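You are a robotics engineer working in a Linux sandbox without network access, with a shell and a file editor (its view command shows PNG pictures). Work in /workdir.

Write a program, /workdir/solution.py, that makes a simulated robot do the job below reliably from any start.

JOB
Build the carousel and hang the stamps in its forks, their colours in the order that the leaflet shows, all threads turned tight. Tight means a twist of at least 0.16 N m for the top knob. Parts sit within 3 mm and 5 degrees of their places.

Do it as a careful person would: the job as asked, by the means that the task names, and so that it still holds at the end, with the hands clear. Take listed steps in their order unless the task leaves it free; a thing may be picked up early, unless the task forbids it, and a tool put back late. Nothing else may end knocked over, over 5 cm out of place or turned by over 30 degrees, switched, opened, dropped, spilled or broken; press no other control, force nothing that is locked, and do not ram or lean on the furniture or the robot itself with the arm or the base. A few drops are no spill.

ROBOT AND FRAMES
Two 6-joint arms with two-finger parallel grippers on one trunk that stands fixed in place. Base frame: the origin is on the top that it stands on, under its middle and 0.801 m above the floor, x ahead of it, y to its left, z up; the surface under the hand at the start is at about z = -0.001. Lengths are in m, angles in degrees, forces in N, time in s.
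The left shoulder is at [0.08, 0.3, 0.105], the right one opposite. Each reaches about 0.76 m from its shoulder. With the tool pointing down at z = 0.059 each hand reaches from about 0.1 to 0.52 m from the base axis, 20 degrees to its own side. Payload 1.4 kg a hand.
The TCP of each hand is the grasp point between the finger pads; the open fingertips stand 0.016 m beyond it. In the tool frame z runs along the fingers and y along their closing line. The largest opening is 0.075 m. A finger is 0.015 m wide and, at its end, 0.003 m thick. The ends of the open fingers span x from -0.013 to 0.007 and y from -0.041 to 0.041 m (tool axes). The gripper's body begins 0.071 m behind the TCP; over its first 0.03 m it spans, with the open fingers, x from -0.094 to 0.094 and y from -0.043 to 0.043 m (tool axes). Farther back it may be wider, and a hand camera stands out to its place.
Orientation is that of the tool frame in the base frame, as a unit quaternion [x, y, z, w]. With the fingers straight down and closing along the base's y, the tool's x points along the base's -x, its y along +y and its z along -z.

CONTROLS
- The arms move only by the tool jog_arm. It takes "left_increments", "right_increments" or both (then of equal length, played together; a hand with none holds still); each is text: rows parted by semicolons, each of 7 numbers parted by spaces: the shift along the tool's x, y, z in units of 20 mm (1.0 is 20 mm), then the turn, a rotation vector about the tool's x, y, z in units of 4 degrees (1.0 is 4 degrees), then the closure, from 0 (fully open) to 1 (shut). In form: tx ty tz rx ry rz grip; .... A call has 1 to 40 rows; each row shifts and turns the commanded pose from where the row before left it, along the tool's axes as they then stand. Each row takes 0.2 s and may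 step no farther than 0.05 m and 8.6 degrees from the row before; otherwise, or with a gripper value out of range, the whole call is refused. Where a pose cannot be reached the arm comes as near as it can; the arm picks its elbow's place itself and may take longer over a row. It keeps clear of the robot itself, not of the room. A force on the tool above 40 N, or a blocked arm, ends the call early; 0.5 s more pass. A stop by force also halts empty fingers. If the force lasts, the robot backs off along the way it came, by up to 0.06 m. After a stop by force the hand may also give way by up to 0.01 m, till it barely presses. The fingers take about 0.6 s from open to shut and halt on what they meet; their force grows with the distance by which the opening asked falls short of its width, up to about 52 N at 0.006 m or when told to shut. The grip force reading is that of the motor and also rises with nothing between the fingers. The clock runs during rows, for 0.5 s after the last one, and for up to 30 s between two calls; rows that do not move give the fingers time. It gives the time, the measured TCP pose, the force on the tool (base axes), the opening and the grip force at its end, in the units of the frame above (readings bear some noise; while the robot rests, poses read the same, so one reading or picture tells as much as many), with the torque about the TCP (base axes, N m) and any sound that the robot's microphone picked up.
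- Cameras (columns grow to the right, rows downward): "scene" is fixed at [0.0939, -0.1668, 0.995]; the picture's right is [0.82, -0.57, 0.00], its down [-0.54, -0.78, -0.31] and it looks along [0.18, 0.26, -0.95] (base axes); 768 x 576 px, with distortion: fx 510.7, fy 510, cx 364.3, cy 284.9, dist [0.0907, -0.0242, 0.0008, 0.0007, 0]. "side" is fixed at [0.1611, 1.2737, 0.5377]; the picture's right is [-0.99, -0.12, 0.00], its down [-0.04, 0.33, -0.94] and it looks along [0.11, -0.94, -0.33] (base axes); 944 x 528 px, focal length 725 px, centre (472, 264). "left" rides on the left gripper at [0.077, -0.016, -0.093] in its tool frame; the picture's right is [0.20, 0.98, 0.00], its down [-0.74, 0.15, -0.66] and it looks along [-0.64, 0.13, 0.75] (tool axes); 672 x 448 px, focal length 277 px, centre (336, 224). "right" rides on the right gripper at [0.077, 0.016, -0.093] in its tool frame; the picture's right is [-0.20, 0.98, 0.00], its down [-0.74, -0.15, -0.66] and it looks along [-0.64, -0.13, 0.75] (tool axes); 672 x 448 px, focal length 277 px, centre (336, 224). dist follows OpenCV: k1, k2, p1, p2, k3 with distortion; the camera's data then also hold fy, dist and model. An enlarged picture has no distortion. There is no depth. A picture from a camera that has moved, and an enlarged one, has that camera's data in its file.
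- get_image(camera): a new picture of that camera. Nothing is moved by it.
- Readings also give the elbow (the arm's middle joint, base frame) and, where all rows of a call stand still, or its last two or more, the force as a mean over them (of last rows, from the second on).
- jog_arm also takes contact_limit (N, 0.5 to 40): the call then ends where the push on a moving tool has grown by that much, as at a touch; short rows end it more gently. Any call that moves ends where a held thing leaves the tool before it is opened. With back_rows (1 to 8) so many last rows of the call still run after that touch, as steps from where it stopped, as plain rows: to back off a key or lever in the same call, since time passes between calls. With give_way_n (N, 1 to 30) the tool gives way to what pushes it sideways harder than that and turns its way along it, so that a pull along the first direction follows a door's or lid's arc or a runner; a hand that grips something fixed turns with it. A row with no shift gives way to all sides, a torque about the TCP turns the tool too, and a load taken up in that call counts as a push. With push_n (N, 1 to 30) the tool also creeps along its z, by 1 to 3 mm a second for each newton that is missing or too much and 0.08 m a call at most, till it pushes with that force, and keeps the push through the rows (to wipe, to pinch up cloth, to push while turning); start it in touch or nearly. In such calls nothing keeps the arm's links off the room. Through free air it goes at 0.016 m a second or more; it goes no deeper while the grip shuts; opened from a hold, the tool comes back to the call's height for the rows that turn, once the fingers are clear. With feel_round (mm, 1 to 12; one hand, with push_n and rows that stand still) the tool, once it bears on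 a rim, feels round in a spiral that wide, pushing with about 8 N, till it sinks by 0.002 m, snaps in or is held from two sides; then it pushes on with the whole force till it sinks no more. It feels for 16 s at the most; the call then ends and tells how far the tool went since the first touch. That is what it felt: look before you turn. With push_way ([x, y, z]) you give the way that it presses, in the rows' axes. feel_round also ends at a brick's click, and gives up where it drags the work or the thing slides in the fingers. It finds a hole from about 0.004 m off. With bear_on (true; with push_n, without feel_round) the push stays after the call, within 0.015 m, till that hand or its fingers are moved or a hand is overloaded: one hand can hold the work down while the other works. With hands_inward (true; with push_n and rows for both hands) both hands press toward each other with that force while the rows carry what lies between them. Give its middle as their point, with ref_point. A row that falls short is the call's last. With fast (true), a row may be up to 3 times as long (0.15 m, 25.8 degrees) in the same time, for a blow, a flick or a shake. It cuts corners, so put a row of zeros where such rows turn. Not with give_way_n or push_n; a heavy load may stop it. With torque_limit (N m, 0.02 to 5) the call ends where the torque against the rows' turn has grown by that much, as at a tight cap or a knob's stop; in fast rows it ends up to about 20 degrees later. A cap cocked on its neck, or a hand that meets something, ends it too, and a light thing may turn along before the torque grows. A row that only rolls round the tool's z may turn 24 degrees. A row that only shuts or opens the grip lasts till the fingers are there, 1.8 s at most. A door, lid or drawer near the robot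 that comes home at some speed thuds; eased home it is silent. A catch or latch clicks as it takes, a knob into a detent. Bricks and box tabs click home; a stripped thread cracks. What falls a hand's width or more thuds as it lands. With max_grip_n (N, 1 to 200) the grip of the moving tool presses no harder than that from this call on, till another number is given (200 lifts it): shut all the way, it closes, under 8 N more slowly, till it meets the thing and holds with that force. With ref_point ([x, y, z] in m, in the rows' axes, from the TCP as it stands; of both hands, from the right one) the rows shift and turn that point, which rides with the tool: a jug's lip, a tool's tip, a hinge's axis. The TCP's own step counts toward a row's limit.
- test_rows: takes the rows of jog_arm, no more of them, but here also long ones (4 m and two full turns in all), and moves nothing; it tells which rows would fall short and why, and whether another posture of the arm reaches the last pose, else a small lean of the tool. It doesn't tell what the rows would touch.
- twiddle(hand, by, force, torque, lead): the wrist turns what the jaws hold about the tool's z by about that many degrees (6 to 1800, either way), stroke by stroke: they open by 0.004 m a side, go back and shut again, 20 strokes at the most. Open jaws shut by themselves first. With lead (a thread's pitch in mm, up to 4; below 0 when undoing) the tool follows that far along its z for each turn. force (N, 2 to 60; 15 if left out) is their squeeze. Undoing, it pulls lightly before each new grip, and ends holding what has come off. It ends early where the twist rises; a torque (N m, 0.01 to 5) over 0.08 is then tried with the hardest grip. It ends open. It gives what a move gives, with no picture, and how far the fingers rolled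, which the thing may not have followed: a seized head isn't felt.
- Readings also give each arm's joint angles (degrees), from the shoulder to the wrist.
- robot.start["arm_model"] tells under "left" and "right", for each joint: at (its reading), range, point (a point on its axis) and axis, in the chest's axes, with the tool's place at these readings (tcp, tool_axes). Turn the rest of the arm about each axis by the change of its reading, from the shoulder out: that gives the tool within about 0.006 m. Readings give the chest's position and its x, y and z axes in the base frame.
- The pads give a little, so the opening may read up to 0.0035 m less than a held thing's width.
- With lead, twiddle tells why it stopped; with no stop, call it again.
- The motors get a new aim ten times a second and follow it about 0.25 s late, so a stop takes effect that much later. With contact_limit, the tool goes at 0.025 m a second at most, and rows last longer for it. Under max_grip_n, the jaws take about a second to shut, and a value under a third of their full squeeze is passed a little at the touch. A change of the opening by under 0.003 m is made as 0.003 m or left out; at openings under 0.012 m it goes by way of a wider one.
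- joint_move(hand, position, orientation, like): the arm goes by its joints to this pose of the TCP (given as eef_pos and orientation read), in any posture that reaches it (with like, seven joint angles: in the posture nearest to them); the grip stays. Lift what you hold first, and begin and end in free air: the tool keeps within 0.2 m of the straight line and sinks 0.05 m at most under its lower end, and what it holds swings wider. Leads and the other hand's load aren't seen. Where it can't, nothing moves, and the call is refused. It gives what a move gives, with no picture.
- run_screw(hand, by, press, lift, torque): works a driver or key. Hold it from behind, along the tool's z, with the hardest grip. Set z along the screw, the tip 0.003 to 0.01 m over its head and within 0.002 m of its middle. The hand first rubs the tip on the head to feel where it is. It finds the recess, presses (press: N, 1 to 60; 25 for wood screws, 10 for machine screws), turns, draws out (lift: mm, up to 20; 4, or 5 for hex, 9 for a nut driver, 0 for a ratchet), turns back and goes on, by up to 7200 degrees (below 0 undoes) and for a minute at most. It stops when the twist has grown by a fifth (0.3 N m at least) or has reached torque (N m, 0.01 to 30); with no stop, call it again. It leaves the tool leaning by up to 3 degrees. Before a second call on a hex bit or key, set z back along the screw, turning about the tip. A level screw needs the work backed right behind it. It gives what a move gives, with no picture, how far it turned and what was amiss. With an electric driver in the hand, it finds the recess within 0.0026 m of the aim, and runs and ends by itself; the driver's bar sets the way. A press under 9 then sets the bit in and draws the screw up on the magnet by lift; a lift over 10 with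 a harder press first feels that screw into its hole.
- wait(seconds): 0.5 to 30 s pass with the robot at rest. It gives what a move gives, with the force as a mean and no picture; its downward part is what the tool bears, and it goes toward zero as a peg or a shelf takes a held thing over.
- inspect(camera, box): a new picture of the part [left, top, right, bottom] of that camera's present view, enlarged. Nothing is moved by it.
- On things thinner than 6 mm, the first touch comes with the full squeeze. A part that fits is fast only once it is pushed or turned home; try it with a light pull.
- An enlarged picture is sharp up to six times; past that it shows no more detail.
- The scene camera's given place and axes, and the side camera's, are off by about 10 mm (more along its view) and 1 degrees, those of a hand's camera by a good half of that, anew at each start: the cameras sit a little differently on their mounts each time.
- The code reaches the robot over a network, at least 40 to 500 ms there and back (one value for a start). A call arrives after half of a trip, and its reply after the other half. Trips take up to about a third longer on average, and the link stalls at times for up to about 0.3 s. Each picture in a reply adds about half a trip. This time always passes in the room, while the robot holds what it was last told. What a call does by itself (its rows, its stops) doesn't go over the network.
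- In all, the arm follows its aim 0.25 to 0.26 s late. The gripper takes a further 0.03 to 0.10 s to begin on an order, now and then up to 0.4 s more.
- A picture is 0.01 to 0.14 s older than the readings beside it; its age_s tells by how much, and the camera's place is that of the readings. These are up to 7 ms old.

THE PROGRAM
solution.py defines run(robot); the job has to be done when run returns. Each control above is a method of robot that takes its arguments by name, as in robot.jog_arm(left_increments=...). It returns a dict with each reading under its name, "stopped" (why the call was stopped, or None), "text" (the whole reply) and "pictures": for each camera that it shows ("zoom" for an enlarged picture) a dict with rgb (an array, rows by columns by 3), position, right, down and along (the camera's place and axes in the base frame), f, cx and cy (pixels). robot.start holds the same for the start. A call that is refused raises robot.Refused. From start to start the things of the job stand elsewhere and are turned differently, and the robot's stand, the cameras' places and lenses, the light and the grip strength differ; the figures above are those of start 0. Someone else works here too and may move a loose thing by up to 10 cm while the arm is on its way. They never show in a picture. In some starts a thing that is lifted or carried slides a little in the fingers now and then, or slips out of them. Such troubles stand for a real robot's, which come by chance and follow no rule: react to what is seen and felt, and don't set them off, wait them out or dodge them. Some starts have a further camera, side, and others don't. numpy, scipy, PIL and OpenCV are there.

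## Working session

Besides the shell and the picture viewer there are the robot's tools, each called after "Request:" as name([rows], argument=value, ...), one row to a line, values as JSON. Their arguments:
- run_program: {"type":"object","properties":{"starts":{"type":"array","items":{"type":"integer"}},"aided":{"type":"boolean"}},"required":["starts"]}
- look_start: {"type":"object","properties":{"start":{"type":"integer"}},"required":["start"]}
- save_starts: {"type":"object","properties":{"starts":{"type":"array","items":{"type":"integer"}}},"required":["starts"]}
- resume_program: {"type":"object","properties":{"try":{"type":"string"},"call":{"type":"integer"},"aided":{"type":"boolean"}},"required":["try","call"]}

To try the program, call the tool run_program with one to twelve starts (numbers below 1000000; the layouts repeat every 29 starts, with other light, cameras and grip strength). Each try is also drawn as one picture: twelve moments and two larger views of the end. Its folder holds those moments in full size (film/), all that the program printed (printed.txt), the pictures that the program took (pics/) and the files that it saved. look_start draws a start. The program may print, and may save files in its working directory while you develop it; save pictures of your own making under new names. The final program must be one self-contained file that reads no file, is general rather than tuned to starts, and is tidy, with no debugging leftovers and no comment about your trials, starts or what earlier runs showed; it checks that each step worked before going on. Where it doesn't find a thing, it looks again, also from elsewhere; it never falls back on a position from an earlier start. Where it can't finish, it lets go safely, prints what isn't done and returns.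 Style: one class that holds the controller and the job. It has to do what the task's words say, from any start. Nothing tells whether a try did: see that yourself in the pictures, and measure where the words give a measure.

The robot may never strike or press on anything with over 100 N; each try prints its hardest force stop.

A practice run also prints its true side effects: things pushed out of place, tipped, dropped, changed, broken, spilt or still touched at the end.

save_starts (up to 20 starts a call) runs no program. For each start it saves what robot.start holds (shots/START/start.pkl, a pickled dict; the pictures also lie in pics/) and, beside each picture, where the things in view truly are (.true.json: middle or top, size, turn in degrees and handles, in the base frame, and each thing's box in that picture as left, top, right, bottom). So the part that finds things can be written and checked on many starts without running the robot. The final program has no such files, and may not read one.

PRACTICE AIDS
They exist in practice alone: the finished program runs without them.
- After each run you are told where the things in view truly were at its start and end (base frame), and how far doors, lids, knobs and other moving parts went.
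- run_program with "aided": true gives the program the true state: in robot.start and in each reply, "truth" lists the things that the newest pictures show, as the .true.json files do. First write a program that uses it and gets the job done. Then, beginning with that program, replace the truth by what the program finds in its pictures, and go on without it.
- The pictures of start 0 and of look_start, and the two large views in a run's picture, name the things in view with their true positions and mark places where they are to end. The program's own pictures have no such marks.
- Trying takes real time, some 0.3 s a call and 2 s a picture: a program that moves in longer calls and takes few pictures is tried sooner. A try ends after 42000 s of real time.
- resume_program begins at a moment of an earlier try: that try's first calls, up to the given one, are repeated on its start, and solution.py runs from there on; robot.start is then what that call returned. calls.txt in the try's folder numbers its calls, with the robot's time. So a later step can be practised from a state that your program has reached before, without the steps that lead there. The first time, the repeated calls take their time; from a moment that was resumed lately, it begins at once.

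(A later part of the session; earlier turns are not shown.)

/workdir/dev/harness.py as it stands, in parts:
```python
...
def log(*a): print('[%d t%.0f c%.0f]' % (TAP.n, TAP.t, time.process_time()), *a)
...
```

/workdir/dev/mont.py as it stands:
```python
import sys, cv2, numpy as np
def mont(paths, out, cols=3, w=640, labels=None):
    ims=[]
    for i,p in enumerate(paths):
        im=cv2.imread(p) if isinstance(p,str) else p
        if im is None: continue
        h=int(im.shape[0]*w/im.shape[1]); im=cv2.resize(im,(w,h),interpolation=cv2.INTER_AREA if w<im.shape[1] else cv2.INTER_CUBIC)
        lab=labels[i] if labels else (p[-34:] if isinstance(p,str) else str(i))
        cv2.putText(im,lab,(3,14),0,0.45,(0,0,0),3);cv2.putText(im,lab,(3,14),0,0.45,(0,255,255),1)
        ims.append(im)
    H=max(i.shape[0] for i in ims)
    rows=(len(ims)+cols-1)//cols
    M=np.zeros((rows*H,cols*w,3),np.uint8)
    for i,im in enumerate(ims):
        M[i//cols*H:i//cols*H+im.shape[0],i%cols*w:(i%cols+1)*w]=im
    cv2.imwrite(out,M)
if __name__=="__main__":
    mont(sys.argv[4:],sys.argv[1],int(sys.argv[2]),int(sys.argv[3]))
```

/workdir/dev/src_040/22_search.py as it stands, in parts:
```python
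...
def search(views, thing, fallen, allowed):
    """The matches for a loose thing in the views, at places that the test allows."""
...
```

Request:
run_program(starts=[96,87,97,98,121], aided=true)

```text
start 96: the program ran to its end; ended at 1524 s after 1232 calls; force stops 0; side effects: none; picture: runs/044_start96/film.png
truly, at the start (base frame, m): carousel foot middle [0.326, 0.229, 0.093], turned -45.0 degrees; spacer tube middle [0.161, 0.017, 0.024], turned 43.0 degrees; large wheel middle [0.308, 0.036, 0.007], turned -93.0 degrees; office stamp middle [0.318, 0.445, 0.032], turned 147.0 degrees; office stamp middle [0.352, 0.521, 0.032], turned 164.0 degrees; office stamp middle [0.308, 0.583, 0.032], turned -93.0 degrees; office stamp middle [0.239, 0.602, 0.032], turned -47.0 degrees; office stamp middle [0.232, 0.443, 0.032], turned -93.0 degrees; office stamp middle [0.296, 0.368, 0.032], turned -93.0 degrees; spacer tube middle [0.23, -0.132, 0.032], turned -93.0 degrees; small wheel middle [0.329, -0.122, 0.007], turned -93.0 degrees; office stamp middle [0.376, 0.579, 0.032], turned -93.0 degrees; office stamp middle [0.376, 0.468, 0.032], turned -32.0 degrees; office stamp middle [0.228, 0.371, 0.032], turned -93.0 degrees; office stamp middle [0.304, 0.511, 0.032], turned -93.0 degrees; top knob middle [0.188, 0.249, 0.007], turned 176.0 degrees
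truly, at the end (base frame, m): carousel foot middle [0.333, 0.232, 0.093], turned -92.0 degrees; spacer tube middle [0.333, 0.232, 0.132], turned 55.0 degrees; large wheel middle [0.333, 0.232, 0.089], turned 5.0 degrees; office stamp middle [0.303, 0.167, 0.069], turned 155.0 degrees; office stamp middle [0.374, 0.174, 0.069], turned -144.0 degrees; office stamp middle [0.404, 0.239, 0.069], turned 97.0 degrees; office stamp middle [0.362, 0.297, 0.069], turned 156.0 degrees; office stamp middle [0.292, 0.29, 0.069], turned -144.0 degrees; office stamp middle [0.263, 0.225, 0.069], turned -84.0 degrees; spacer tube middle [0.333, 0.233, 0.046], turned -118.0 degrees; small wheel middle [0.333, 0.232, 0.175], turned 156.0 degrees; office stamp middle [0.371, 0.215, 0.155], turned 64.0 degrees; office stamp middle [0.352, 0.271, 0.155], turned 154.0 degrees; office stamp middle [0.297, 0.248, 0.155], turned -116.0 degrees; office stamp middle [0.318, 0.195, 0.155], turned -25.0 degrees; top knob middle [0.333, 0.232, 0.201], turned 69.0 degrees

start 87: the program ran to its end; ended at 1905 s after 1632 calls; force stops 0; side effects: none; picture: runs/044_start87/film.png
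truly, at the start (base frame, m): carousel foot middle [0.381, 0.091, 0.101], turned 78.0 degrees; spacer tube middle [0.21, -0.082, 0.04], turned -9.0 degrees; large wheel middle [0.338, -0.091, 0.015], turned -101.0 degrees; office stamp middle [0.386, 0.31, 0.04], turned -101.0 degrees; office stamp middle [0.455, 0.359, 0.04], turned 15.0 degrees; office stamp middle [0.413, 0.451, 0.04], turned -101.0 degrees; office stamp middle [0.372, 0.477, 0.04], turned 75.0 degrees; office stamp middle [0.338, 0.337, 0.04], turned 78.0 degrees; office stamp middle [0.372, 0.239, 0.04], turned -101.0 degrees; spacer tube middle [0.229, -0.22, 0.04], turned -63.0 degrees; small wheel middle [0.337, -0.251, 0.015], turned -101.0 degrees; office stamp middle [0.404, 0.384, 0.04], turned -59.0 degrees; office stamp middle [0.333, 0.393, 0.04], turned -101.0 degrees; office stamp middle [0.435, 0.223, 0.04], turned -4.0 degrees; office stamp middle [0.443, 0.311, 0.04], turned -128.0 degrees; top knob middle [0.231, 0.126, 0.015], turned 153.0 degrees
truly, at the end (base frame, m): carousel foot middle [0.37, 0.136, 0.101], turned -8.0 degrees; spacer tube middle [0.371, 0.136, 0.054], turned 25.0 degrees; large wheel middle [0.37, 0.136, 0.097], turned 37.0 degrees; office stamp middle [0.436, 0.108, 0.077], turned 67.0 degrees; office stamp middle [0.427, 0.179, 0.077], turned -53.0 degrees; office stamp middle [0.36, 0.207, 0.077], turned -173.0 degrees; office stamp middle [0.304, 0.164, 0.077], turned 67.0 degrees; office stamp middle [0.314, 0.093, 0.077], turned 127.0 degrees; office stamp middle [0.38, 0.066, 0.077], turned 7.0 degrees; spacer tube middle [0.37, 0.136, 0.14], turned -99.0 degrees; small wheel middle [0.371, 0.137, 0.183], turned -6.0 degrees; office stamp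 middle [0.412, 0.133, 0.163], turned 86.0 degrees; office stamp middle [0.374, 0.178, 0.163], turned 176.0 degrees; office stamp middle [0.331, 0.142, 0.163], turned 84.0 degrees; office stamp middle [0.366, 0.097, 0.163], turned -6.0 degrees; top knob middle [0.37, 0.136, 0.209], turned 127.0 degrees

start 97: the program ran to its end; ended at 2015 s after 1457 calls; force stops 0; side effects: none; picture: runs/044_start97/film.png
truly, at the start (base frame, m): carousel foot middle [0.311, 0.148, 0.095], turned -91.0 degrees; spacer tube middle [0.165, 0.022, 0.026], turned -102.0 degrees; large wheel middle [0.325, -0.059, 0.009], turned -100.0 degrees; office stamp middle [0.348, 0.368, 0.034], turned -99.0 degrees; office stamp middle [0.329, 0.531, 0.034], turned -85.0 degrees; office stamp middle [0.369, 0.51, 0.034], turned -99.0 degrees; office stamp middle [0.417, 0.369, 0.034], turned 149.0 degrees; office stamp middle [0.303, 0.394, 0.034], turned -112.0 degrees; office stamp middle [0.337, 0.297, 0.034], turned -99.0 degrees; spacer tube middle [0.229, -0.165, 0.034], turned 14.0 degrees; small wheel middle [0.327, -0.219, 0.009], turned -100.0 degrees; office stamp middle [0.409, 0.485, 0.034], turned 168.0 degrees; office stamp middle [0.296, 0.48, 0.034], turned -87.0 degrees; office stamp middle [0.27, 0.307, 0.034], turned -99.0 degrees; office stamp middle [0.404, 0.435, 0.034], turned 24.0 degrees; top knob middle [0.188, -0.111, 0.016], turned 93.0 degrees
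truly, at the end (base frame, m): carousel foot middle [0.318, 0.151, 0.095], turned -143.0 degrees; spacer tube middle [0.318, 0.151, 0.048], turned 172.0 degrees; large wheel middle [0.318, 0.151, 0.091], turned 25.0 degrees; office stamp middle [0.377, 0.109, 0.071], turned 55.0 degrees; office stamp middle [0.383, 0.18, 0.071], turned 115.0 degrees; office stamp middle [0.324, 0.221, 0.071], turned 175.0 degrees; office stamp middle [0.26, 0.192, 0.071], turned 54.0 degrees; office stamp middle [0.254, 0.12, 0.071], turned -65.0 degrees; office stamp middle [0.311, 0.08, 0.071], turned -3.0 degrees; spacer tube middle [0.318, 0.151, 0.134], turned -26.0 degrees; small wheel middle [0.318, 0.151, 0.177], turned 19.0 degrees; office stamp middle [0.28, 0.138, 0.157], turned 107.0 degrees; office stamp middle [0.331, 0.111, 0.157], turned 18.0 degrees; office stamp middle [0.358, 0.163, 0.157], turned 107.0 degrees; office stamp middle [0.305, 0.188, 0.157], turned 18.0 degrees; top knob middle [0.318, 0.151, 0.203], turned 85.0 degrees

start 98: the program ran to its end; ended at 1732 s after 1612 calls; force stops 0; side effects: none; picture: runs/044_start98/film.png
truly, at the start (base frame, m): carousel foot middle [0.268, 0.127, 0.103], turned 68.0 degrees; spacer tube middle [0.144, -0.203, 0.034], turned -125.0 degrees; large wheel middle [0.286, -0.066, 0.017], turned -90.0 degrees; office stamp middle [0.255, 0.336, 0.042], turned -90.0 degrees; office stamp middle [0.33, 0.43, 0.042], turned -33.0 degrees; office stamp middle [0.237, 0.476, 0.042], turned 67.0 degrees; office stamp middle [0.312, 0.355, 0.042], turned -167.0 degrees; office stamp middle [0.198, 0.358, 0.042], turned 175.0 degrees; office stamp middle [0.255, 0.264, 0.042], turned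 -90.0 degrees; spacer tube middle [0.227, -0.205, 0.042], turned -113.0 degrees; small wheel middle [0.316, -0.223, 0.017], turned -90.0 degrees; office stamp middle [0.323, 0.48, 0.042], turned -90.0 degrees; office stamp middle [0.211, 0.426, 0.042], turned -171.0 degrees; office stamp middle [0.187, 0.263, 0.042], turned -90.0 degrees; office stamp middle [0.247, 0.385, 0.042], turned 2.0 degrees; top knob middle [0.127, 0.216, 0.016], turned -139.0 degrees
truly, at the end (base frame, m): carousel foot middle [0.279, 0.131, 0.103], turned -86.0 degrees; spacer tube middle [0.278, 0.131, 0.056], turned -178.0 degrees; large wheel middle [0.279, 0.131, 0.099], turned -14.0 degrees; office stamp middle [0.26, 0.2, 0.079], turned -165.0 degrees; office stamp middle [0.21, 0.148, 0.079], turned -105.0 degrees; office stamp middle [0.23, 0.08, 0.079], turned -45.0 degrees; office stamp middle [0.299, 0.063, 0.079], turned 17.0 degrees; office stamp middle [0.348, 0.115, 0.079], turned -104.0 degrees; office stamp middle [0.328, 0.183, 0.079], turned 137.0 degrees; spacer tube middle [0.279, 0.13, 0.142], turned 130.0 degrees; small wheel middle [0.279, 0.131, 0.185], turned 1.0 degrees; office stamp middle [0.32, 0.131, 0.165], turned 90.0 degrees; office stamp middle [0.279, 0.173, 0.165], turned -1.0 degrees; office stamp middle [0.239, 0.129, 0.165], turned -88.0 degrees; office stamp middle [0.28, 0.089, 0.165], turned 0.0 degrees; top knob middle [0.279, 0.131, 0.211], turned -27.0 degrees

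start 121: the program ran to its end; ended at 1582 s after 1259 calls; force stops 0; side effects: none; picture: runs/044_start121/film.png
truly, at the start (base frame, m): carousel foot middle [0.323, 0.213, 0.096], turned -161.0 degrees; spacer tube middle [0.15, -0.127, 0.027], turned -93.0 degrees; large wheel middle [0.316, 0.022, 0.01], turned -90.0 degrees; office stamp middle [0.289, 0.448, 0.035], turned 165.0 degrees; office stamp middle [0.352, 0.494, 0.035], turned -90.0 degrees; office stamp middle [0.284, 0.566, 0.035], turned -90.0 degrees; office stamp middle [0.236, 0.563, 0.035], turned 22.0 degrees; office stamp middle [0.216, 0.422, 0.035], turned -90.0 degrees; office stamp middle [0.284, 0.35, 0.035], turned -90.0 degrees; spacer tube middle [0.251, -0.132, 0.035], turned -99.0 degrees; small wheel middle [0.344, -0.135, 0.01], turned -90.0 degrees; office stamp middle [0.352, 0.566, 0.035], turned -90.0 degrees; office stamp middle [0.216, 0.494, 0.035], turned -90.0 degrees; office stamp middle [0.216, 0.35, 0.035], turned -90.0 degrees; office stamp middle [0.284, 0.494, 0.035], turned -90.0 degrees; top knob middle [0.1, -0.106, 0.006], turned 72.0 degrees
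truly, at the end (base frame, m): carousel foot middle [0.329, 0.22, 0.096], turned 157.0 degrees; spacer tube middle [0.329, 0.22, 0.049], turned -59.0 degrees; large wheel middle [0.329, 0.22, 0.092], turned 92.0 degrees; office stamp middle [0.267, 0.253, 0.072], turned 61.0 degrees; office stamp middle [0.269, 0.182, 0.072], turned -57.0 degrees; office stamp middle [0.332, 0.149, 0.072], turned 3.0 degrees; office stamp middle [0.392, 0.186, 0.072], turned 62.0 degrees; office stamp middle [0.389, 0.258, 0.072], turned 122.0 degrees; office stamp middle [0.327, 0.291, 0.072], turned -178.0 degrees; spacer tube middle [0.329, 0.22, 0.135], turned -83.0 degrees; small wheel middle [0.329, 0.221, 0.178], turned 113.0 degrees; office stamp middle [0.367, 0.237, 0.158], turned 115.0 degrees; office stamp middle [0.312, 0.258, 0.158], turned -156.0 degrees; office stamp middle [0.291, 0.205, 0.158], turned -67.0 degrees; office stamp middle [0.346, 0.184, 0.158], turned 24.0 degrees; top knob middle [0.329, 0.22, 0.204], turned 6.0 degrees
```

```bash
cd /workdir && dev/S 043
```

```text
ls: cannot access 'runs/043*': No such file or directory
```

```bash
cd /workdir && dev/S 044; python3 - <<'E'
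import glob,re,numpy as np
for d in sorted(glob.glob('/workdir/runs/044*')):
    out=[];E=[];R=[]
    for l in open(d+'/log.txt'):
        m=re.search(r'\[(\d+) .*INSP (\w+) \[(.*?)\] \[(.*?)\] (\[.*?\]) ?(?:true r(\S+) yaw (\S+))?',l)
        if 'fork unseen' in l: out.append('unseen')
        if m:
            p=np.array(m[3].split(),float); a=np.array(m[4].split(),float); ty=float(m[7]) if m[7] else np.nan
            E.append(a[2]-ty); R.append(p[0]-float(m[6] or 'nan'))
            if abs(a[2])>2.6 or abs(ty)>2.6 or np.linalg.norm(p)>2.3 or np.linalg.norm(a[:2])>3: out.append(f'\n   {m[1]} {m[2]} {p} {a} true {m[6]} {ty} {m[5]}')
    E=np.array(E);R=np.array(R); print(d[-12:],len(E),'yaw err rms %.1f max %.1f; r rms %.1f max %.1f'%(np.sqrt(np.nanmean(E**2)),np.nanmax(abs(E)),np.sqrt(np.nanmean(R**2)),np.nanmax(abs(R))),*out)
E
```

```text
== runs/044_start121
  kno:l15 PUT@199 tub:l4 lar:l4 gre:l2 yel:l3 ora:l5 blu:l6 ~-90gre:l9 bla:l3 ~-90bla:l10 red:l3 tub:l0 sma:l1 kno:l2 whi:l2 ~60whi:l11 pin:l2 ~-90whi:l16 ~-60whi:l13 pur:l2 ~-60pur:l9 tea:l5 (shows red stamp False [0.24]) (shows blue stamp None [0.8]) (shows black stamp None [0.73]) unfound(red stamp) 
  <1258> Not done: the red stamp is not surely in its place.
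   END n1259 t1582 c248 426 MB
== runs/044_start87
  foo:l6 bla:l7 PUT@252 tub:l4 lar:l4 
  <433> Looking again: the large wheel sticks on the rod.
  <529> Looking again: the large wheel sticks on the rod.
   bla:l2 red:l2 blu:l4 ~90blu:l10 gre:l4 ~90gre:l9 yel:l3 ~60yel:l8 ora:l3 bla:l18 tub:l1 sma:l6 
  <1031> Looking again: the small wheel sticks on the rod.
   stop@1035(stopped in row 1 (left hand): the held thing left the tool; the commanded pose is ) thud@1035 
  <1054> Looking again: the small wheel slipped out of the fingers.
   (shows red stamp None [0.84]) sma:l3 kno:l5 whi:l3 pin:l4 ~-90whi:l12 pur:l4 ~-90pur:l11 ~-30pin:r11 tea:l8 (shows red stamp False [0.17]) (shows orange stamp None [0.87]) unfound(red stamp) 
  <1631> Not done: the red stamp is not surely in its place.
   END n1632 t1905 c302 411 MB
== runs/044_start96
  tub:l4 lar:l4 bla:l2 red:l3 blu:l5 ora:l7 ~90bla:l10 gre:l4 yel:l8 tub:l1 sma:l1 kno:l8 pur:l2 ~60pur:l10 whi:l3 ~90whi:l13 pin:l3 ~90pin:l13 ~30pin:r10 tea:l3 (shows red stamp False [0.28]) unfound(red stamp) 
  <1231> Not done: the red stamp is not surely in its place.
   END n1232 t1524 c232 396 MB
== runs/044_start97
  tub:l4 lar:l4 
  <267> Looking again: the large wheel did not go over the rod.
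   bla:l2 red:l3 blu:l4 ~-90red:l9 ora:l3 yel:l5 ~-90yel:l10 gre:l3 bla:r15 tub:l1 sma:r4 stop@838(stopped in row 6 (right hand): the held thing left the tool; the commanded pose is) 
  <838> Looking again: the small wheel slipped out of the fingers.
   sma:l4 kno:r5 pur:l2 tea:l7 ~90pur:l15 whi:l2 ~60whi:l8 pin:l4 (shows red stamp None [0.59]) (shows orange stamp None [0.62]) 
  <1446> The carousel is built and filled.
   END n1457 t2015 c269 397 MB
== runs/044_start98
  kno:l20 PUT@198 tub:l5 lar:l4 
  <314> Looking again: the large wheel did not go over the rod.
   ora:l3 red:l5 yel:l7 ~60red:l7 bla:l3 ~90bla:l9 blu:l4 gre:l4 ora:r9 tub:l1 sma:r2 kno:r2 whi:l2 pur:l6 ~60whi:l9 ~30pur:r9 pin:l4 ~90whi:r12 ~60pin:r8 tea:r10 (shows red stamp False [0.21]) unfound(red stamp) 
  <1611> Not done: the red stamp is not surely in its place.
   END n1612 t1732 c275 403 MB
044_start121 15 yaw err rms 0.8 max 1.7; r rms 0.5 max 0.9 unseen 
   1220 green [-1.6 -0.1  2.2] [-0.6 -1.8 -0.2] true -1.0 0.0 [0.74, 0.45, 0.73, 0.67, 0.45, 0.7]
/044_start87 16 yaw err rms 0.6 max 1.2; r rms 0.4 max 0.8 
   881 black [-1.3  0.3  0.7] [ 0.1 -0.3 -9.5] true -1.3 -10.0 [0.73, 0.68, 0.82, 0.7, 0.78, 0.67] 
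   1585 red [ -7.7 -30.1  -2.7] [ -0.6   0.3 -26.8] true None nan [0.38, 0.44, 0.18, 0.51, 0.42, 0.5] 
   1606 purple [0.2 1.3 1. ] [ 0.4 -0.9  3.2] true 0.1 2.0 [0.82, 0.63, 0.71, 0.58, 0.74, 0.61]
/044_start96 15 yaw err rms 0.6 max 1.6; r rms 0.6 max 1.3 unseen
/044_start97 16 yaw err rms 0.6 max 1.2; r rms 0.9 max 3.2 
   719 black [ 0.7  0.7 -0.7] [-0.4  0.7 13.1] true 0.9 13.0 [0.71, 0.54, 0.89, 0.73, 0.6, 0.72] 
   1410 red [ 2.4 -3.8 -2.4] [-0.5  0.3 -1.2] true -0.8 0.0 [0.23, 0.5, 0.59, 0.65, 0.27, 0.61]
/044_start98 15 yaw err rms 0.3 max 0.5; r rms 0.4 max 0.8 
   832 orange [-1.6 -1.2 -0.3] [ 0.   0.5 12.2] true -1.9 12.0 [0.72, 0.62, 0.71, 0.75, 0.66, 0.63] unseen
```

```bash
cd /workdir && cat dev/R; dev/R 044_start87 385 620 | grep -v "find\|shows" | cut -c1-170; echo; dev/R 044_start87 990 1056 | grep -v "find\|shows" | cut -c1-200
```

```text
#!/bin/bash
# usage: R runprefix from to [grep -v pattern]
/workdir/dev/L $1 | grep -v "find .* True\|shows${4:+\\|$4}" | awk -F'[][ ]' -v a=$2 -v b=$3 '{n=$2+0; if(n>0) l=n} l>=a && l<=b' | cut -c1-150
[385 t361 c56] down 199 True [0.9, 0.9, 0.5, 0.5, 0.5]
[387 t361 c57] rod [-1.3 1.4 199.7] lean 0.2 [0.81, 0.9, 0.72, 0.9]
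[433 t414 c57] down 188 False [0.2, 0.9, 0.6, 3.0, 5.5, 1.2, 2.0, 1.6, 3.6, -0.2, 1.5, 1.0, 3.2, 0.8, 1.3, 1.4, 3.1, 1.7, 1.8, 1.5, 3.3, 0.6, 0.7, 1.2
Looking again: the large wheel sticks on the rod.
[473 t456 c67] rod [-4.1 -0. 223.1] lean 1.2 [0.79, 0.68, 0.73, 0.6]
[478 t460 c69] rod [-0.3 -0.2 211.5] lean 0.4 [0.79, 0.76, 0.59, 0.65]
[483 t467 c69] down 199 True [1.1, -0.6, 0.3, -0.2, -0.2]
[485 t467 c71] rod [-0.6 -0.3 198.] lean 0.2 [0.76, 0.78, 0.63, 0.66]
[529 t520 c71] down 188 False [-0.1, -0.6, 1.6, 4.5, 0.2, -0.4, 2.1, 4.4, -1.6, -0.6, 1.8, 4.4, -0.8, -0.3, 1.9, 4.4, -1.7, -0.7, 1.3, 3.8, -0.7, -0.2
Looking again: the large wheel sticks on the rod.
[567 t561 c81] rod [-1.4 3. 219.6] lean 0.9 [0.8, 0.78, 0.75, 0.67]
[573 t566 c83] rod [0.8 -0.5 209.9] lean 0.2 [0.78, 0.83, 0.73, 0.71]
[578 t570 c84] rod [0.1 -0.1 212.6] lean 0.2 [0.76, 0.81, 0.73, 0.69]
[583 t576 c84] down 199 True [0.0, 0.7, 0.6, 0.2, 1.6]
[585 t576 c85] rod [-0.4 0.8 199.7] lean 0.4 [0.76, 0.91, 0.72, 0.77]
[590 t582 c85] down 188 True [0.4, 0.3, 0.8, 1.0, -0.0]
[596 t588 c85] down 121 True [-0.1, 0.6, 0.0, 0.8, 1.1, 0.2]
[599 t592 c86] onrod [0.81]

[1031 t1106 c168] down 188 False [-0.1, 0.5, 0.8, 3.1, 1.3, 2.3, 1.1, 3.3, 0.9, 1.9, 1.0, 3.0, 5.1, -0.1, -0.4, 2.5, 5.0, 0.9, 2.4, 2.4, 5.3, 0.2, 0.2
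Looking again: the small wheel sticks on the rod.
[1035 t1113 c168] STOPPED stopped in row 1 (left hand): the held thing left the tool; the commanded pose is now the measured one
[1035 t1113 c168] SOUND heard thud
[1038 t1122 c170] turn large wheel 0
Looking again: the small wheel slipped out of the fingers.
```

```bash
cd /workdir && for a in "044_start97 215 350" "044_start97 800 840" "044_start98 255 400"; do dev/R $a | grep -v "find\|shows" | cut -c1-190; echo; done
```

```text
[225 t290 c36] down 23 True [0.3, 0.5, 1.4, 0.7, -0.1, 0.6, 1.1, 0.9, 1.1, 2.6, 1.9, 2.7, 2.3]
[228 t294 c36] onrod [0.83]
[229 t296 c36] PICK large wheel left cost 3.7 grip 14/16 pick -70/42 place -31/42 [318. -52. 27.] [306. 150. 121.] 0
[235 t313 c37] see large wheel [0.81] [1.8 -2.2 1.6 -0.3 0.1 -0.1]
[238 t317 c38] see large wheel [0.82] [-0.1 -0.4 0. -0. -0.1 0.]
[245 t326 c38] see large wheel [0.75] [0. -1. 0.6 -0.2 -0.1 0.2]
[252 t342 c40] rod [-3.6 4.2 225.1] lean 0.4 [0.81, 0.67, 0.69, 0.69]
[258 t349 c41] rod [-1.2 -0.1 210.5] lean 0.2 [0.82, 0.79, 0.74, 0.71]
[261 t353 c42] rod [-0.6 -0.2 208.9] lean 0.1 [0.83, 0.78, 0.72, 0.73]
[265 t360 c42] down 199 True [0.0, -0.3, -1.1, -0.4]
[267 t360 c44] rod [-7.2 3.6 200.] lean 0.2 [0.8, 0.92, 0.74, 0.82]
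Looking again: the large wheel did not go over the rod.
[307 t416 c56] rod [2.7 2. 223.1] lean 0.3 [0.74, 0.79, 0.64, 0.78]
[313 t425 c57] rod [-0.5 -0.8 212.1] lean 0.4 [0.74, 0.79, 0.67, 0.78]
[318 t430 c58] rod [0.5 -0.3 212.7] lean 0.2 [0.74, 0.8, 0.67, 0.78]
[323 t439 c58] down 199 True [-0.3, 0.0, -0.0, 0.3, 0.8]
[325 t439 c59] rod [-0.3 0.8 199.4] lean 0.6 [0.76, 0.89, 0.7, 0.82]
[330 t447 c59] down 188 True [-0.1, -0.0, 0.3, 1.6, -0.0]
[336 t454 c59] down 127 True [-0.1, 0.4, 0.1, 0.9, 1.3, 2.0]
[339 t458 c60] onrod [0.8]

[815 t1038 c131] down 188 True [0.4, 0.3, 0.7, 2.7, 4.9, 1.0, 0.9, 2.5, 5.3, -0.6, 1.4, 2.5, 5.0, 0.4, 0.6, 2.5, 4.9, 1.9, 1.5, 1.4, 0.2]
[822 t1047 c132] down 109 True [0.3, 1.7, 1.4, 1.8, 2.3, 2.4, 2.4]
[825 t1051 c132] onrod [0.85]
[826 t1053 c132] PICK small wheel right cost 3.8 grip 14/16 pick 40/42 place 64/42 [319. -219. 25.] [306. 150. 177.] 0
[832 t1067 c132] see small wheel [0.63] [1.6 -0.2 1.2 0.2 -0.1 0.3]
[834 t1070 c133] see small wheel [0.76] [-0.2 -0.1 0.2 -0.4 -0.1 -0.3]
[838 t1078 c133] STOPPED stopped in row 6 (right hand): the held thing left the tool; the commanded pose is now the measured one
Looking again: the small wheel slipped out of the fingers.

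[256 t248 c42] rod [-0.5 0.4 198.7] lean 0.5 [0.83, 0.91, 0.92, 0.76]
[261 t254 c42] down 188 True [-0.4, -0.4, 0.9, 0.4, 0.6]
[274 t268 c42] down 23 True [0.2, 1.2, 0.6, 1.1, 0.3, 0.1, 0.9, 0.3, -0.6, 1.4, 1.3, 0.7, 0.8]
[277 t271 c42] onrod [0.81]
[278 t272 c43] PICK large wheel left cost 3.8 grip 14/16 pick -60/42 place -41/42 [279. -61. 24.] [262. 128. 126.] 0
[284 t286 c44] see large wheel [0.73] [1. -1.9 3.5 -0.3 0.1 0.2]
[286 t289 c44] see large wheel [0.78] [-1.4 -0.5 -0.3 0. -0. -0.2]
[292 t296 c45] see large wheel [0.77] [0.6 0.2 0.2 -0.2 -0.2 0.3]
[301 t311 c49] rod [-3.5 3.1 223.1] lean 0.7 [0.79, 0.64, 0.63, 0.66]
[307 t318 c50] rod [0.3 -0.1 212.1] lean 0.3 [0.79, 0.63, 0.69, 0.77]
[312 t325 c50] down 199 True [0.7, 0.4, 0.0, 0.4, 0.3]
[314 t325 c51] rod [-2.9 1.6 200.7] lean 0.1 [0.77, 0.72, 0.71, 0.78]
Looking again: the large wheel did not go over the rod.
[352 t370 c60] rod [-2.4 2.5 221.3] lean 1.1 [0.8, 0.71, 0.77, 0.77]
[358 t375 c61] rod [0.1 -0.4 211.] lean 0.3 [0.77, 0.79, 0.67, 0.8]
[363 t382 c61] down 199 True [-0.1, -0.0, 0.5, 0.3, 0.3]
[365 t382 c63] rod [0.2 0.5 198.4] lean 0.1 [0.74, 0.92, 0.63, 0.91]
[369 t387 c63] down 188 True [0.0, 1.1, 1.4, 1.6]
[375 t393 c63] down 127 True [0.5, 0.7, 0.2, -0.4, 0.7, -0.2]
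[378 t397 c63] onrod [0.8]
```

```bash
cd /workdir && dev/R 044_start87 955 990; python3 dev/mont.py dev/m1.png 4 400 $(ls runs/044_start97/ov/02{60,61,66,67}_* runs/044_start98/ov/03{06,07,13,14}_* runs/044_start87/ov/0{386,387,484,485}_*); grep -E "^(261|267) " runs/044_start97/match.txt; grep -E "^(307|314) " runs/044_start98/match.txt
```

```text
[960 t1018 c160] see small wheel [0.69] [0.8 -2.1 2.6 -0.7 -0.1 -0.1]
[962 t1020 c160] see small wheel [0.74] [-0.7 0.2 -0.1 0.2 0. 0.]
[966 t1025 c162] see small wheel [0.73] [0.4 -0.9 0.3 -0.3 0. 7.]
[973 t1041 c164] rod [-0.8 3.1 222.2] lean 1.4 [0.77, 0.66, 0.66, 0.71]
[976 t1044 c165] rod [0.5 0.8 211.7] lean 0.1 [0.76, 0.74, 0.71, 0.77]
[979 t1046 c166] rod [0.4 0.5 211.8] lean 0.1 [0.77, 0.72, 0.71, 0.77]
[984 t1052 c166] down 199 True [-0.3, 0.8, 0.0, 0.5, -0.1]
[986 t1052 c167] rod [-0.4 -0.1 198.5] lean 0.2 [0.76, 0.79, 0.71, 0.77]
261 left large wheel 0.83 [-0.  -0.  -0.1 -0.2 -0.1 -0.1]
261 left foot 0.78 [ 1.1 -0.1  2.7 -0.  -0.1  0.1]
261 right large wheel 0.72 [-3.3 -2.4  1.   0.2  0.1  0.2]
261 right foot 0.73 [ 4.3  9.1 -1.9  0.2  0.  -0.3]
267 left large wheel 0.80 [-0.8  0.6  0.5  0.   0.1  0.1]
267 left foot 0.92 [-0.   0.2  1.   0.1  0.  -0. ]
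267 right large wheel 0.74 [-3.9 -1.1  1.3  0.5  0.3  0.3]
267 right foot 0.82 [ 9.6  5.6 -2.3  0.3  0.   1.6]
307 left large wheel 0.79 [-0.4  0.3  0.4 -0.   0.1 -0. ]
307 left foot 0.63 [-2.5  1.6  1.   0.  -0.2 -0.2]
307 right large wheel 0.69 [-3.3 -2.7  2.2  0.5  0.2 -0. ]
307 right foot 0.77 [-0.3  1.9  1.2  0.3  0.3 -0.4]
314 left large wheel 0.77 [ 0.5 -0.7 -0.3  0.1 -0.1  0.1]
314 left foot 0.72 [-1.   0.2  0.4 -0.1 -0.2 -0.3]
314 right large wheel 0.71 [-0.7 -0.6  1.2  0.5  0.   0.3]
314 right foot 0.78 [ 5.   3.9 -2.6  0.  -0.1 -0. ]
```

View /workdir/dev/m1.png

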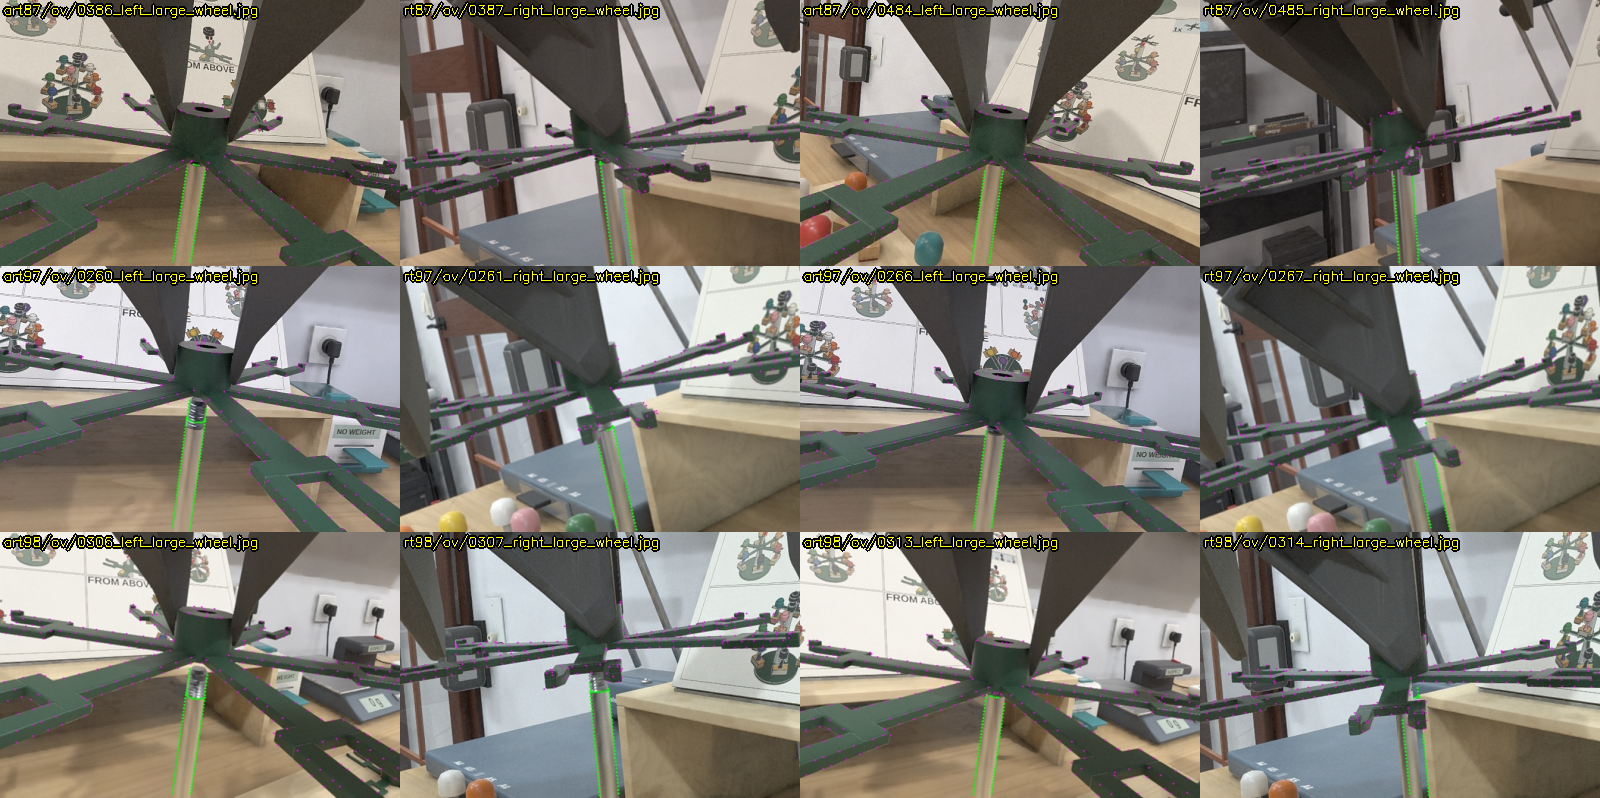

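```bash
cd /workdir && dev/FT 044_start87 left 986 1000 | cut -c1-150; dev/FT 044_start87 left 1026 1036 | cut -c1-150; grep -n '"foot"\|"column"\|def wheel\|"tube"' -A3 src/10_shapes.py | cut -d- -f2- | head -50; python3 - <<'E'
import glob,re,collections
C=collections.defaultdict(list)
for d in sorted(glob.glob('/workdir/runs/0[234]*/log.txt')):
    if int(d.split('/')[3][:3])<29: continue
    k=None
    for l in open(d):
        m=re.search(r'PICK (tube|large wheel|small wheel|knob)',l)
        if m: k=m[1]
        m=re.search(r'down (188|199|203) (True|False) (\[.*\])',l)
        if m and k:
            L=eval(m[3]); C[k,m[1]].append('F' if m[2]=='False' else str(max(1,round((len(L)-1)/4))))
for k,v in sorted(C.items()): print(k,''.join(x if len(x)==1 else '+' for x in v))
E
```

```text
987 t1054.4 [0.3614, 0.1307, 0.2289] F[3.9, -1.1, 1.7] T[0.06, 0.04, 0.03] w0.0214 [20.5, -7.0, 0.0, 94.6, 55.5, 63.1, -34.6]
988 t1055.4 [0.3619, 0.1314, 0.2268] F[-2.8, 0.3, -3.5] T[-0.01, -0.01, 0.04] w0.0214 [20.3, -7.0, 0.0, 95.1, 55.1, 63.0, -34.7]
989 t1056.4 [0.3618, 0.1309, 0.2245] F[-3.1, 1.7, -2.7] T[0.07, 0.02, 0.03] w0.0214 [20.4, -7.0, 0.0, 95.5, 54.8, 63.0, -34.6]
990 t1057.3 [0.3614, 0.1305, 0.2242] F[1.5, 0.7, 5.4] T[0.14, 0.09, 0.06] w0.0214 [20.5, -7.3, 0.0, 96.0, 54.3, 63.0, -34.6]
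991 t1058.9 [0.3624, 0.1319, 0.2305] F[-2.8, -0.2, -4.4] T[0.0, -0.07, 0.04] w0.0214 [20.2, -6.9, 0.0, 94.2, 55.7, 62.9, -34.7]
992 t1059.9 [0.362, 0.132, 0.2288] F[1.5, -1.5, 2.0] T[0.04, 0.04, 0.07] w0.0214 [20.2, -6.9, 0.0, 94.5, 55.6, 62.9, -34.7]
993 t1060.9 [0.3617, 0.1309, 0.2249] F[4.1, 0.2, 2.9] T[0.03, 0.01, 0.04] w0.0214 [20.4, -7.0, 0.0, 95.4, 54.9, 62.9, -34.7]
994 t1061.9 [0.3618, 0.131, 0.2244] F[1.3, 0.6, 7.2] T[0.14, 0.11, 0.08] w0.0214 [20.3, -7.2, 0.0, 95.9, 54.4, 62.8, -34.7]
995 t1063.5 [0.3618, 0.13, 0.2303] F[-3.3, 2.3, -4.9] T[0.0, 0.0, -0.03] w0.0214 [20.5, -6.6, 0.0, 93.8, 56.1, 63.0, -34.7]
996 t1064.4 [0.3617, 0.1301, 0.2285] F[1.4, 1.3, 1.6] T[0.06, 0.03, -0.01] w0.0214 [20.6, -6.6, 0.0, 94.2, 55.8, 63.0, -34.7]
997 t1065.4 [0.3615, 0.1302, 0.2248] F[3.6, 1.4, 2.3] T[0.07, 0.02, 0.03] w0.0214 [20.6, -6.7, 0.0, 95.1, 55.2, 63.1, -34.7]
998 t1066.4 [0.3615, 0.1301, 0.2242] F[1.0, 1.3, 8.3] T[0.14, 0.1, 0.0] w0.0214 [20.6, -7.1, 0.0, 95.8, 54.4, 63.1, -34.7]
999 t1067.4 [0.3614, 0.1301, 0.2237] F[-1.4, 3.2, 11.2] T[0.22, 0.22, 0.02] w0.0214 [20.6, -7.8, 0.0, 96.7, 53.5, 63.0, -34.7]
1000 t1069.2 [0.3625, 0.1309, 0.2284] F[-4.4, 1.2, -4.5] T[0.01, -0.02, 0.02] w0.0214 [20.2, -6.7, 0.0, 94.3, 55.7, 62.7, -34.7]
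1026 t1100.4 [0.3614, 0.1301, 0.2243] F[2.2, 1.9, 5.5] T[0.16, 0.09, 0.08] w0.0214 [20.7, -7.4, 0.0, 96.1, 54.1, 63.1, -34.9]
1027 t1101.4 [0.361, 0.1297, 0.2238] F[0.2, 3.4, 10.4] T[0.17, 0.18, 0.0] w0.0214 [20.7, -7.9, 0.0, 96.9, 53.2, 63.2, -34.8]
1028 t1103.2 [0.362, 0.13, 0.2287] F[-3.7, 0.5, -4.7] T[0.03, -0.08, -0.02] w0.0214 [20.6, -6.9, 0.0, 94.6, 55.4, 63.1, -34.8]
1029 t1104.2 [0.3616, 0.1296, 0.2253] F[2.2, 1.4, 2.5] T[0.02, 0.07, -0.05] w0.0214 [20.7, -6.9, 0.0, 95.2, 54.9, 63.3, -34.7]
1030 t1105.2 [0.3615, 0.1297, 0.2242] F[0.9, 3.3, 7.8] T[0.11, 0.16, 0.03] w0.0214 [20.7, -7.3, 0.0, 95.9, 54.2, 63.2, -34.7]
1031 t1106.2 [0.3614, 0.1295, 0.2237] F[-0.3, 4.7, 11.0] T[0.11, 0.2, -0.07] w0.0214 [20.8, -7.8, 0.0, 96.8, 53.4, 63.2, -34.7]
1032 t1108.0 [0.362, 0.129, 0.2555] F[-4.8, 0.6, -6.2] T[0.01, -0.14, 0.0] w0.0214 [20.8, -5.1, 0.0, 86.7, 61.1, 63.2, -34.5]
1034 t1112.3 [0.218, 0.589, 0.2184] F[1.2, 1.6, 2.5] T[-0.02, 0.0, 0.01] w0.0217 [-61.6, -0.5, 0.0, 85.2, 67.5, 89.4, 0.0]
1035 t1113.2 [0.2182, 0.589, 0.2184] F[-0.3, -0.3, 0.1] T[-0.01, 0.01, 0.03] w0.0 [-61.6, -0.5, 0.0, 85.2, 67.5, 89.4, 0.0]
19:def wheel_solids(name):
    yield lathe((12, 0), (12, 18)), True
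    yield lathe((4.3, 17), (4.3, 18.15)), False
    r = FORK_RADIUS[name] / MM
-
40:    if kind == "foot":
        return [(lathe((60, 0), (60, 6), (20, 15), sides=64), True),
                (lathe((20, 14.5), (12, 22)), True),
                (lathe((4, 20), (4, 194.3)), False),
-
45:    if kind == "column":
46:        return solids_of("foot") + [(lathe((9, 22), (9, 176)), False)]
    if kind == "sweep":
        return [(lathe((90, 40), (90, 112), (55, 200), (15, 228)), False)]
49:    if kind in ("tube", "sheen"):
50:        return [(lathe((9, 0), (9, 68), sides=32 if kind == "tube" else 72), True),
                (lathe((4.3, -0.15), (4.3, 68.15)), False)]
    if kind == "knob":
        return [(lathe((9, 0), (9, 15)), True),
-
142:    return "sheen" if kind == "tube" and is_lying(pose) else kind


def span(kind, grasp):
-
166:    poses, ways = [pose] + [pose @ turn(X, 180, TUBE / 2 * UP)] * (kind == "tube"), []
    for pose in poses if is_lying(pose) else [min(poses, key=lean)]:
        facings, slant = [(0, facing) for facing in range(0, 360, 10)], np.eye(4)
        if is_lying(pose):
('knob', '203') 111111111111111111111111
('large wheel', '188') 112121112112F1122112121211FF1411
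('large wheel', '199') 1111111151211111111111111111111111
('small wheel', '188') 122115F22121112212421F1111
('small wheel', '199') 131111111111111111111111111
('tube', '188') 11111122111125231111111211112111111311111211111111511
('tube', '199') 1111111111111421111111111911111111111111111111111111111
```

```bash
cd /workdir && ls runs/044_start87/pics | grep -c true; python3 - <<'E'
import cv2,glob,sys,pickle,numpy as np
sys.path.insert(0,'dev'); from mont import mont
ims=[];lab=[]
for n in (379,380,386,387,477,478,484,485,577,578,584,585,978,979,985,986):
    f=glob.glob('runs/044_start87/ov/%04d_*'%n)
    if not f: print('no',n); continue
    im=cv2.imread(f[0]); g=(im[...,1].astype(int)-im[...,0]>90)&(im[...,1].astype(int)-im[...,2]>90); ys,xs=np.nonzero(g); y=ys.min(); x=int(xs[ys<y+10].mean())
    ims.append(cv2.getRectSubPix(im,(150,170),(x,float(y+25)))); lab.append(f[0].split('/')[-1][:10])
mont(ims,'dev/m1.png',8,200,lab)
E
grep -E "^(380|387|478|485|578|585|979|986) " runs/044_start87/match.txt | cut -c1-80
```

```text
0
380 left large wheel 0.83 [ 0.3 -0.  -0.2 -0.  -0.   0. ]
380 left foot 0.72 [ 3.4 -0.8 -2.1 -0.3  0.1  0. ]
380 right large wheel 0.68 [-2.6 -4.   1.2  0.2  0.3 -0.1]
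380 right foot 0.69 [ 2.2  1.8  0.1  0.2  0.  -1.6]
387 left large wheel 0.81 [-0.3  0.2 -0.1  0.1 -0.   0. ]
387 left foot 0.90 [ 0.6 -1.2 -0.2  0.  -0.1  0.1]
387 right large wheel 0.72 [-0.8 -1.8  1.1  0.3  0.3 -0.3]
387 right foot 0.90 [ 1.  -2.6  0.8  0.   0.1  0.6]
478 left large wheel 0.79 [ 0.2  0.2 -0.   0.   0.2  0. ]
478 left foot 0.76 [ 3.1  2.1 -1.6 -0.3 -0.   0.1]
478 right large wheel 0.59 [-0.1  0.3  0.6  0.2  0.2 -0.3]
478 right foot 0.65 [0.7 1.  0.9 0.3 0.5 0.5]
485 left large wheel 0.76 [-0.2 -0.1 -0.2 -0.1  0.   0. ]
485 left foot 0.78 [ 3.5  2.5 -0.2 -0.2 -0.1  0.2]
485 right large wheel 0.63 [-0.9 -0.4  0.7  0.1  0.1 -0.2]
485 right foot 0.66 [ 0.2  1.  -1.6  0.3  0.5  0.1]
578 left large wheel 0.76 [ 0.6 -0.5 -0.1 -0.2 -0.   0.1]
578 left foot 0.81 [ 0.4 -1.1 -1.1 -0.1 -0.1  0.1]
578 right large wheel 0.73 [-0.3 -1.8  1.4  0.2  0.1 -0.2]
578 right foot 0.69 [1.2 0.9 0.1 0.  0.2 0.1]
585 left large wheel 0.76 [-0.2  0.4  0.1  0.1 -0.1  0.1]
585 left foot 0.91 [-0.4 -2.   0.  -0.1 -0.1  0.1]
585 right large wheel 0.72 [-2.2 -2.3  1.5  0.4  0.2 -0.1]
585 right foot 0.77 [0.9 0.9 1.  0.3 0.3 0.1]
979 left small wheel 0.77 [-0.1  0.2  0.1 -0.  -0.1  0. ]
979 left foot 0.72 [-0.3 -0.   0.3 -0.1 -0.4 -0. ]
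979 right small wheel 0.71 [0.1 1.2 0.6 0.2 0.2 0.1]
979 right foot 0.77 [-0.3  1.   0.4 -0.1 -0.4 -0.2]
986 left small wheel 0.76 [-0.3  0.   0.1 -0.1 -0.1 -0. ]
986 left foot 0.79 [ 0.3  0.   0.2 -0.1 -0.3 -0.5]
986 right small wheel 0.71 [-0.7  0.3  0.4  0.2  0.3  0.3]
986 right foot 0.77 [-0.7  0.3  0.7 -0.2 -0.2 -0.3]
```

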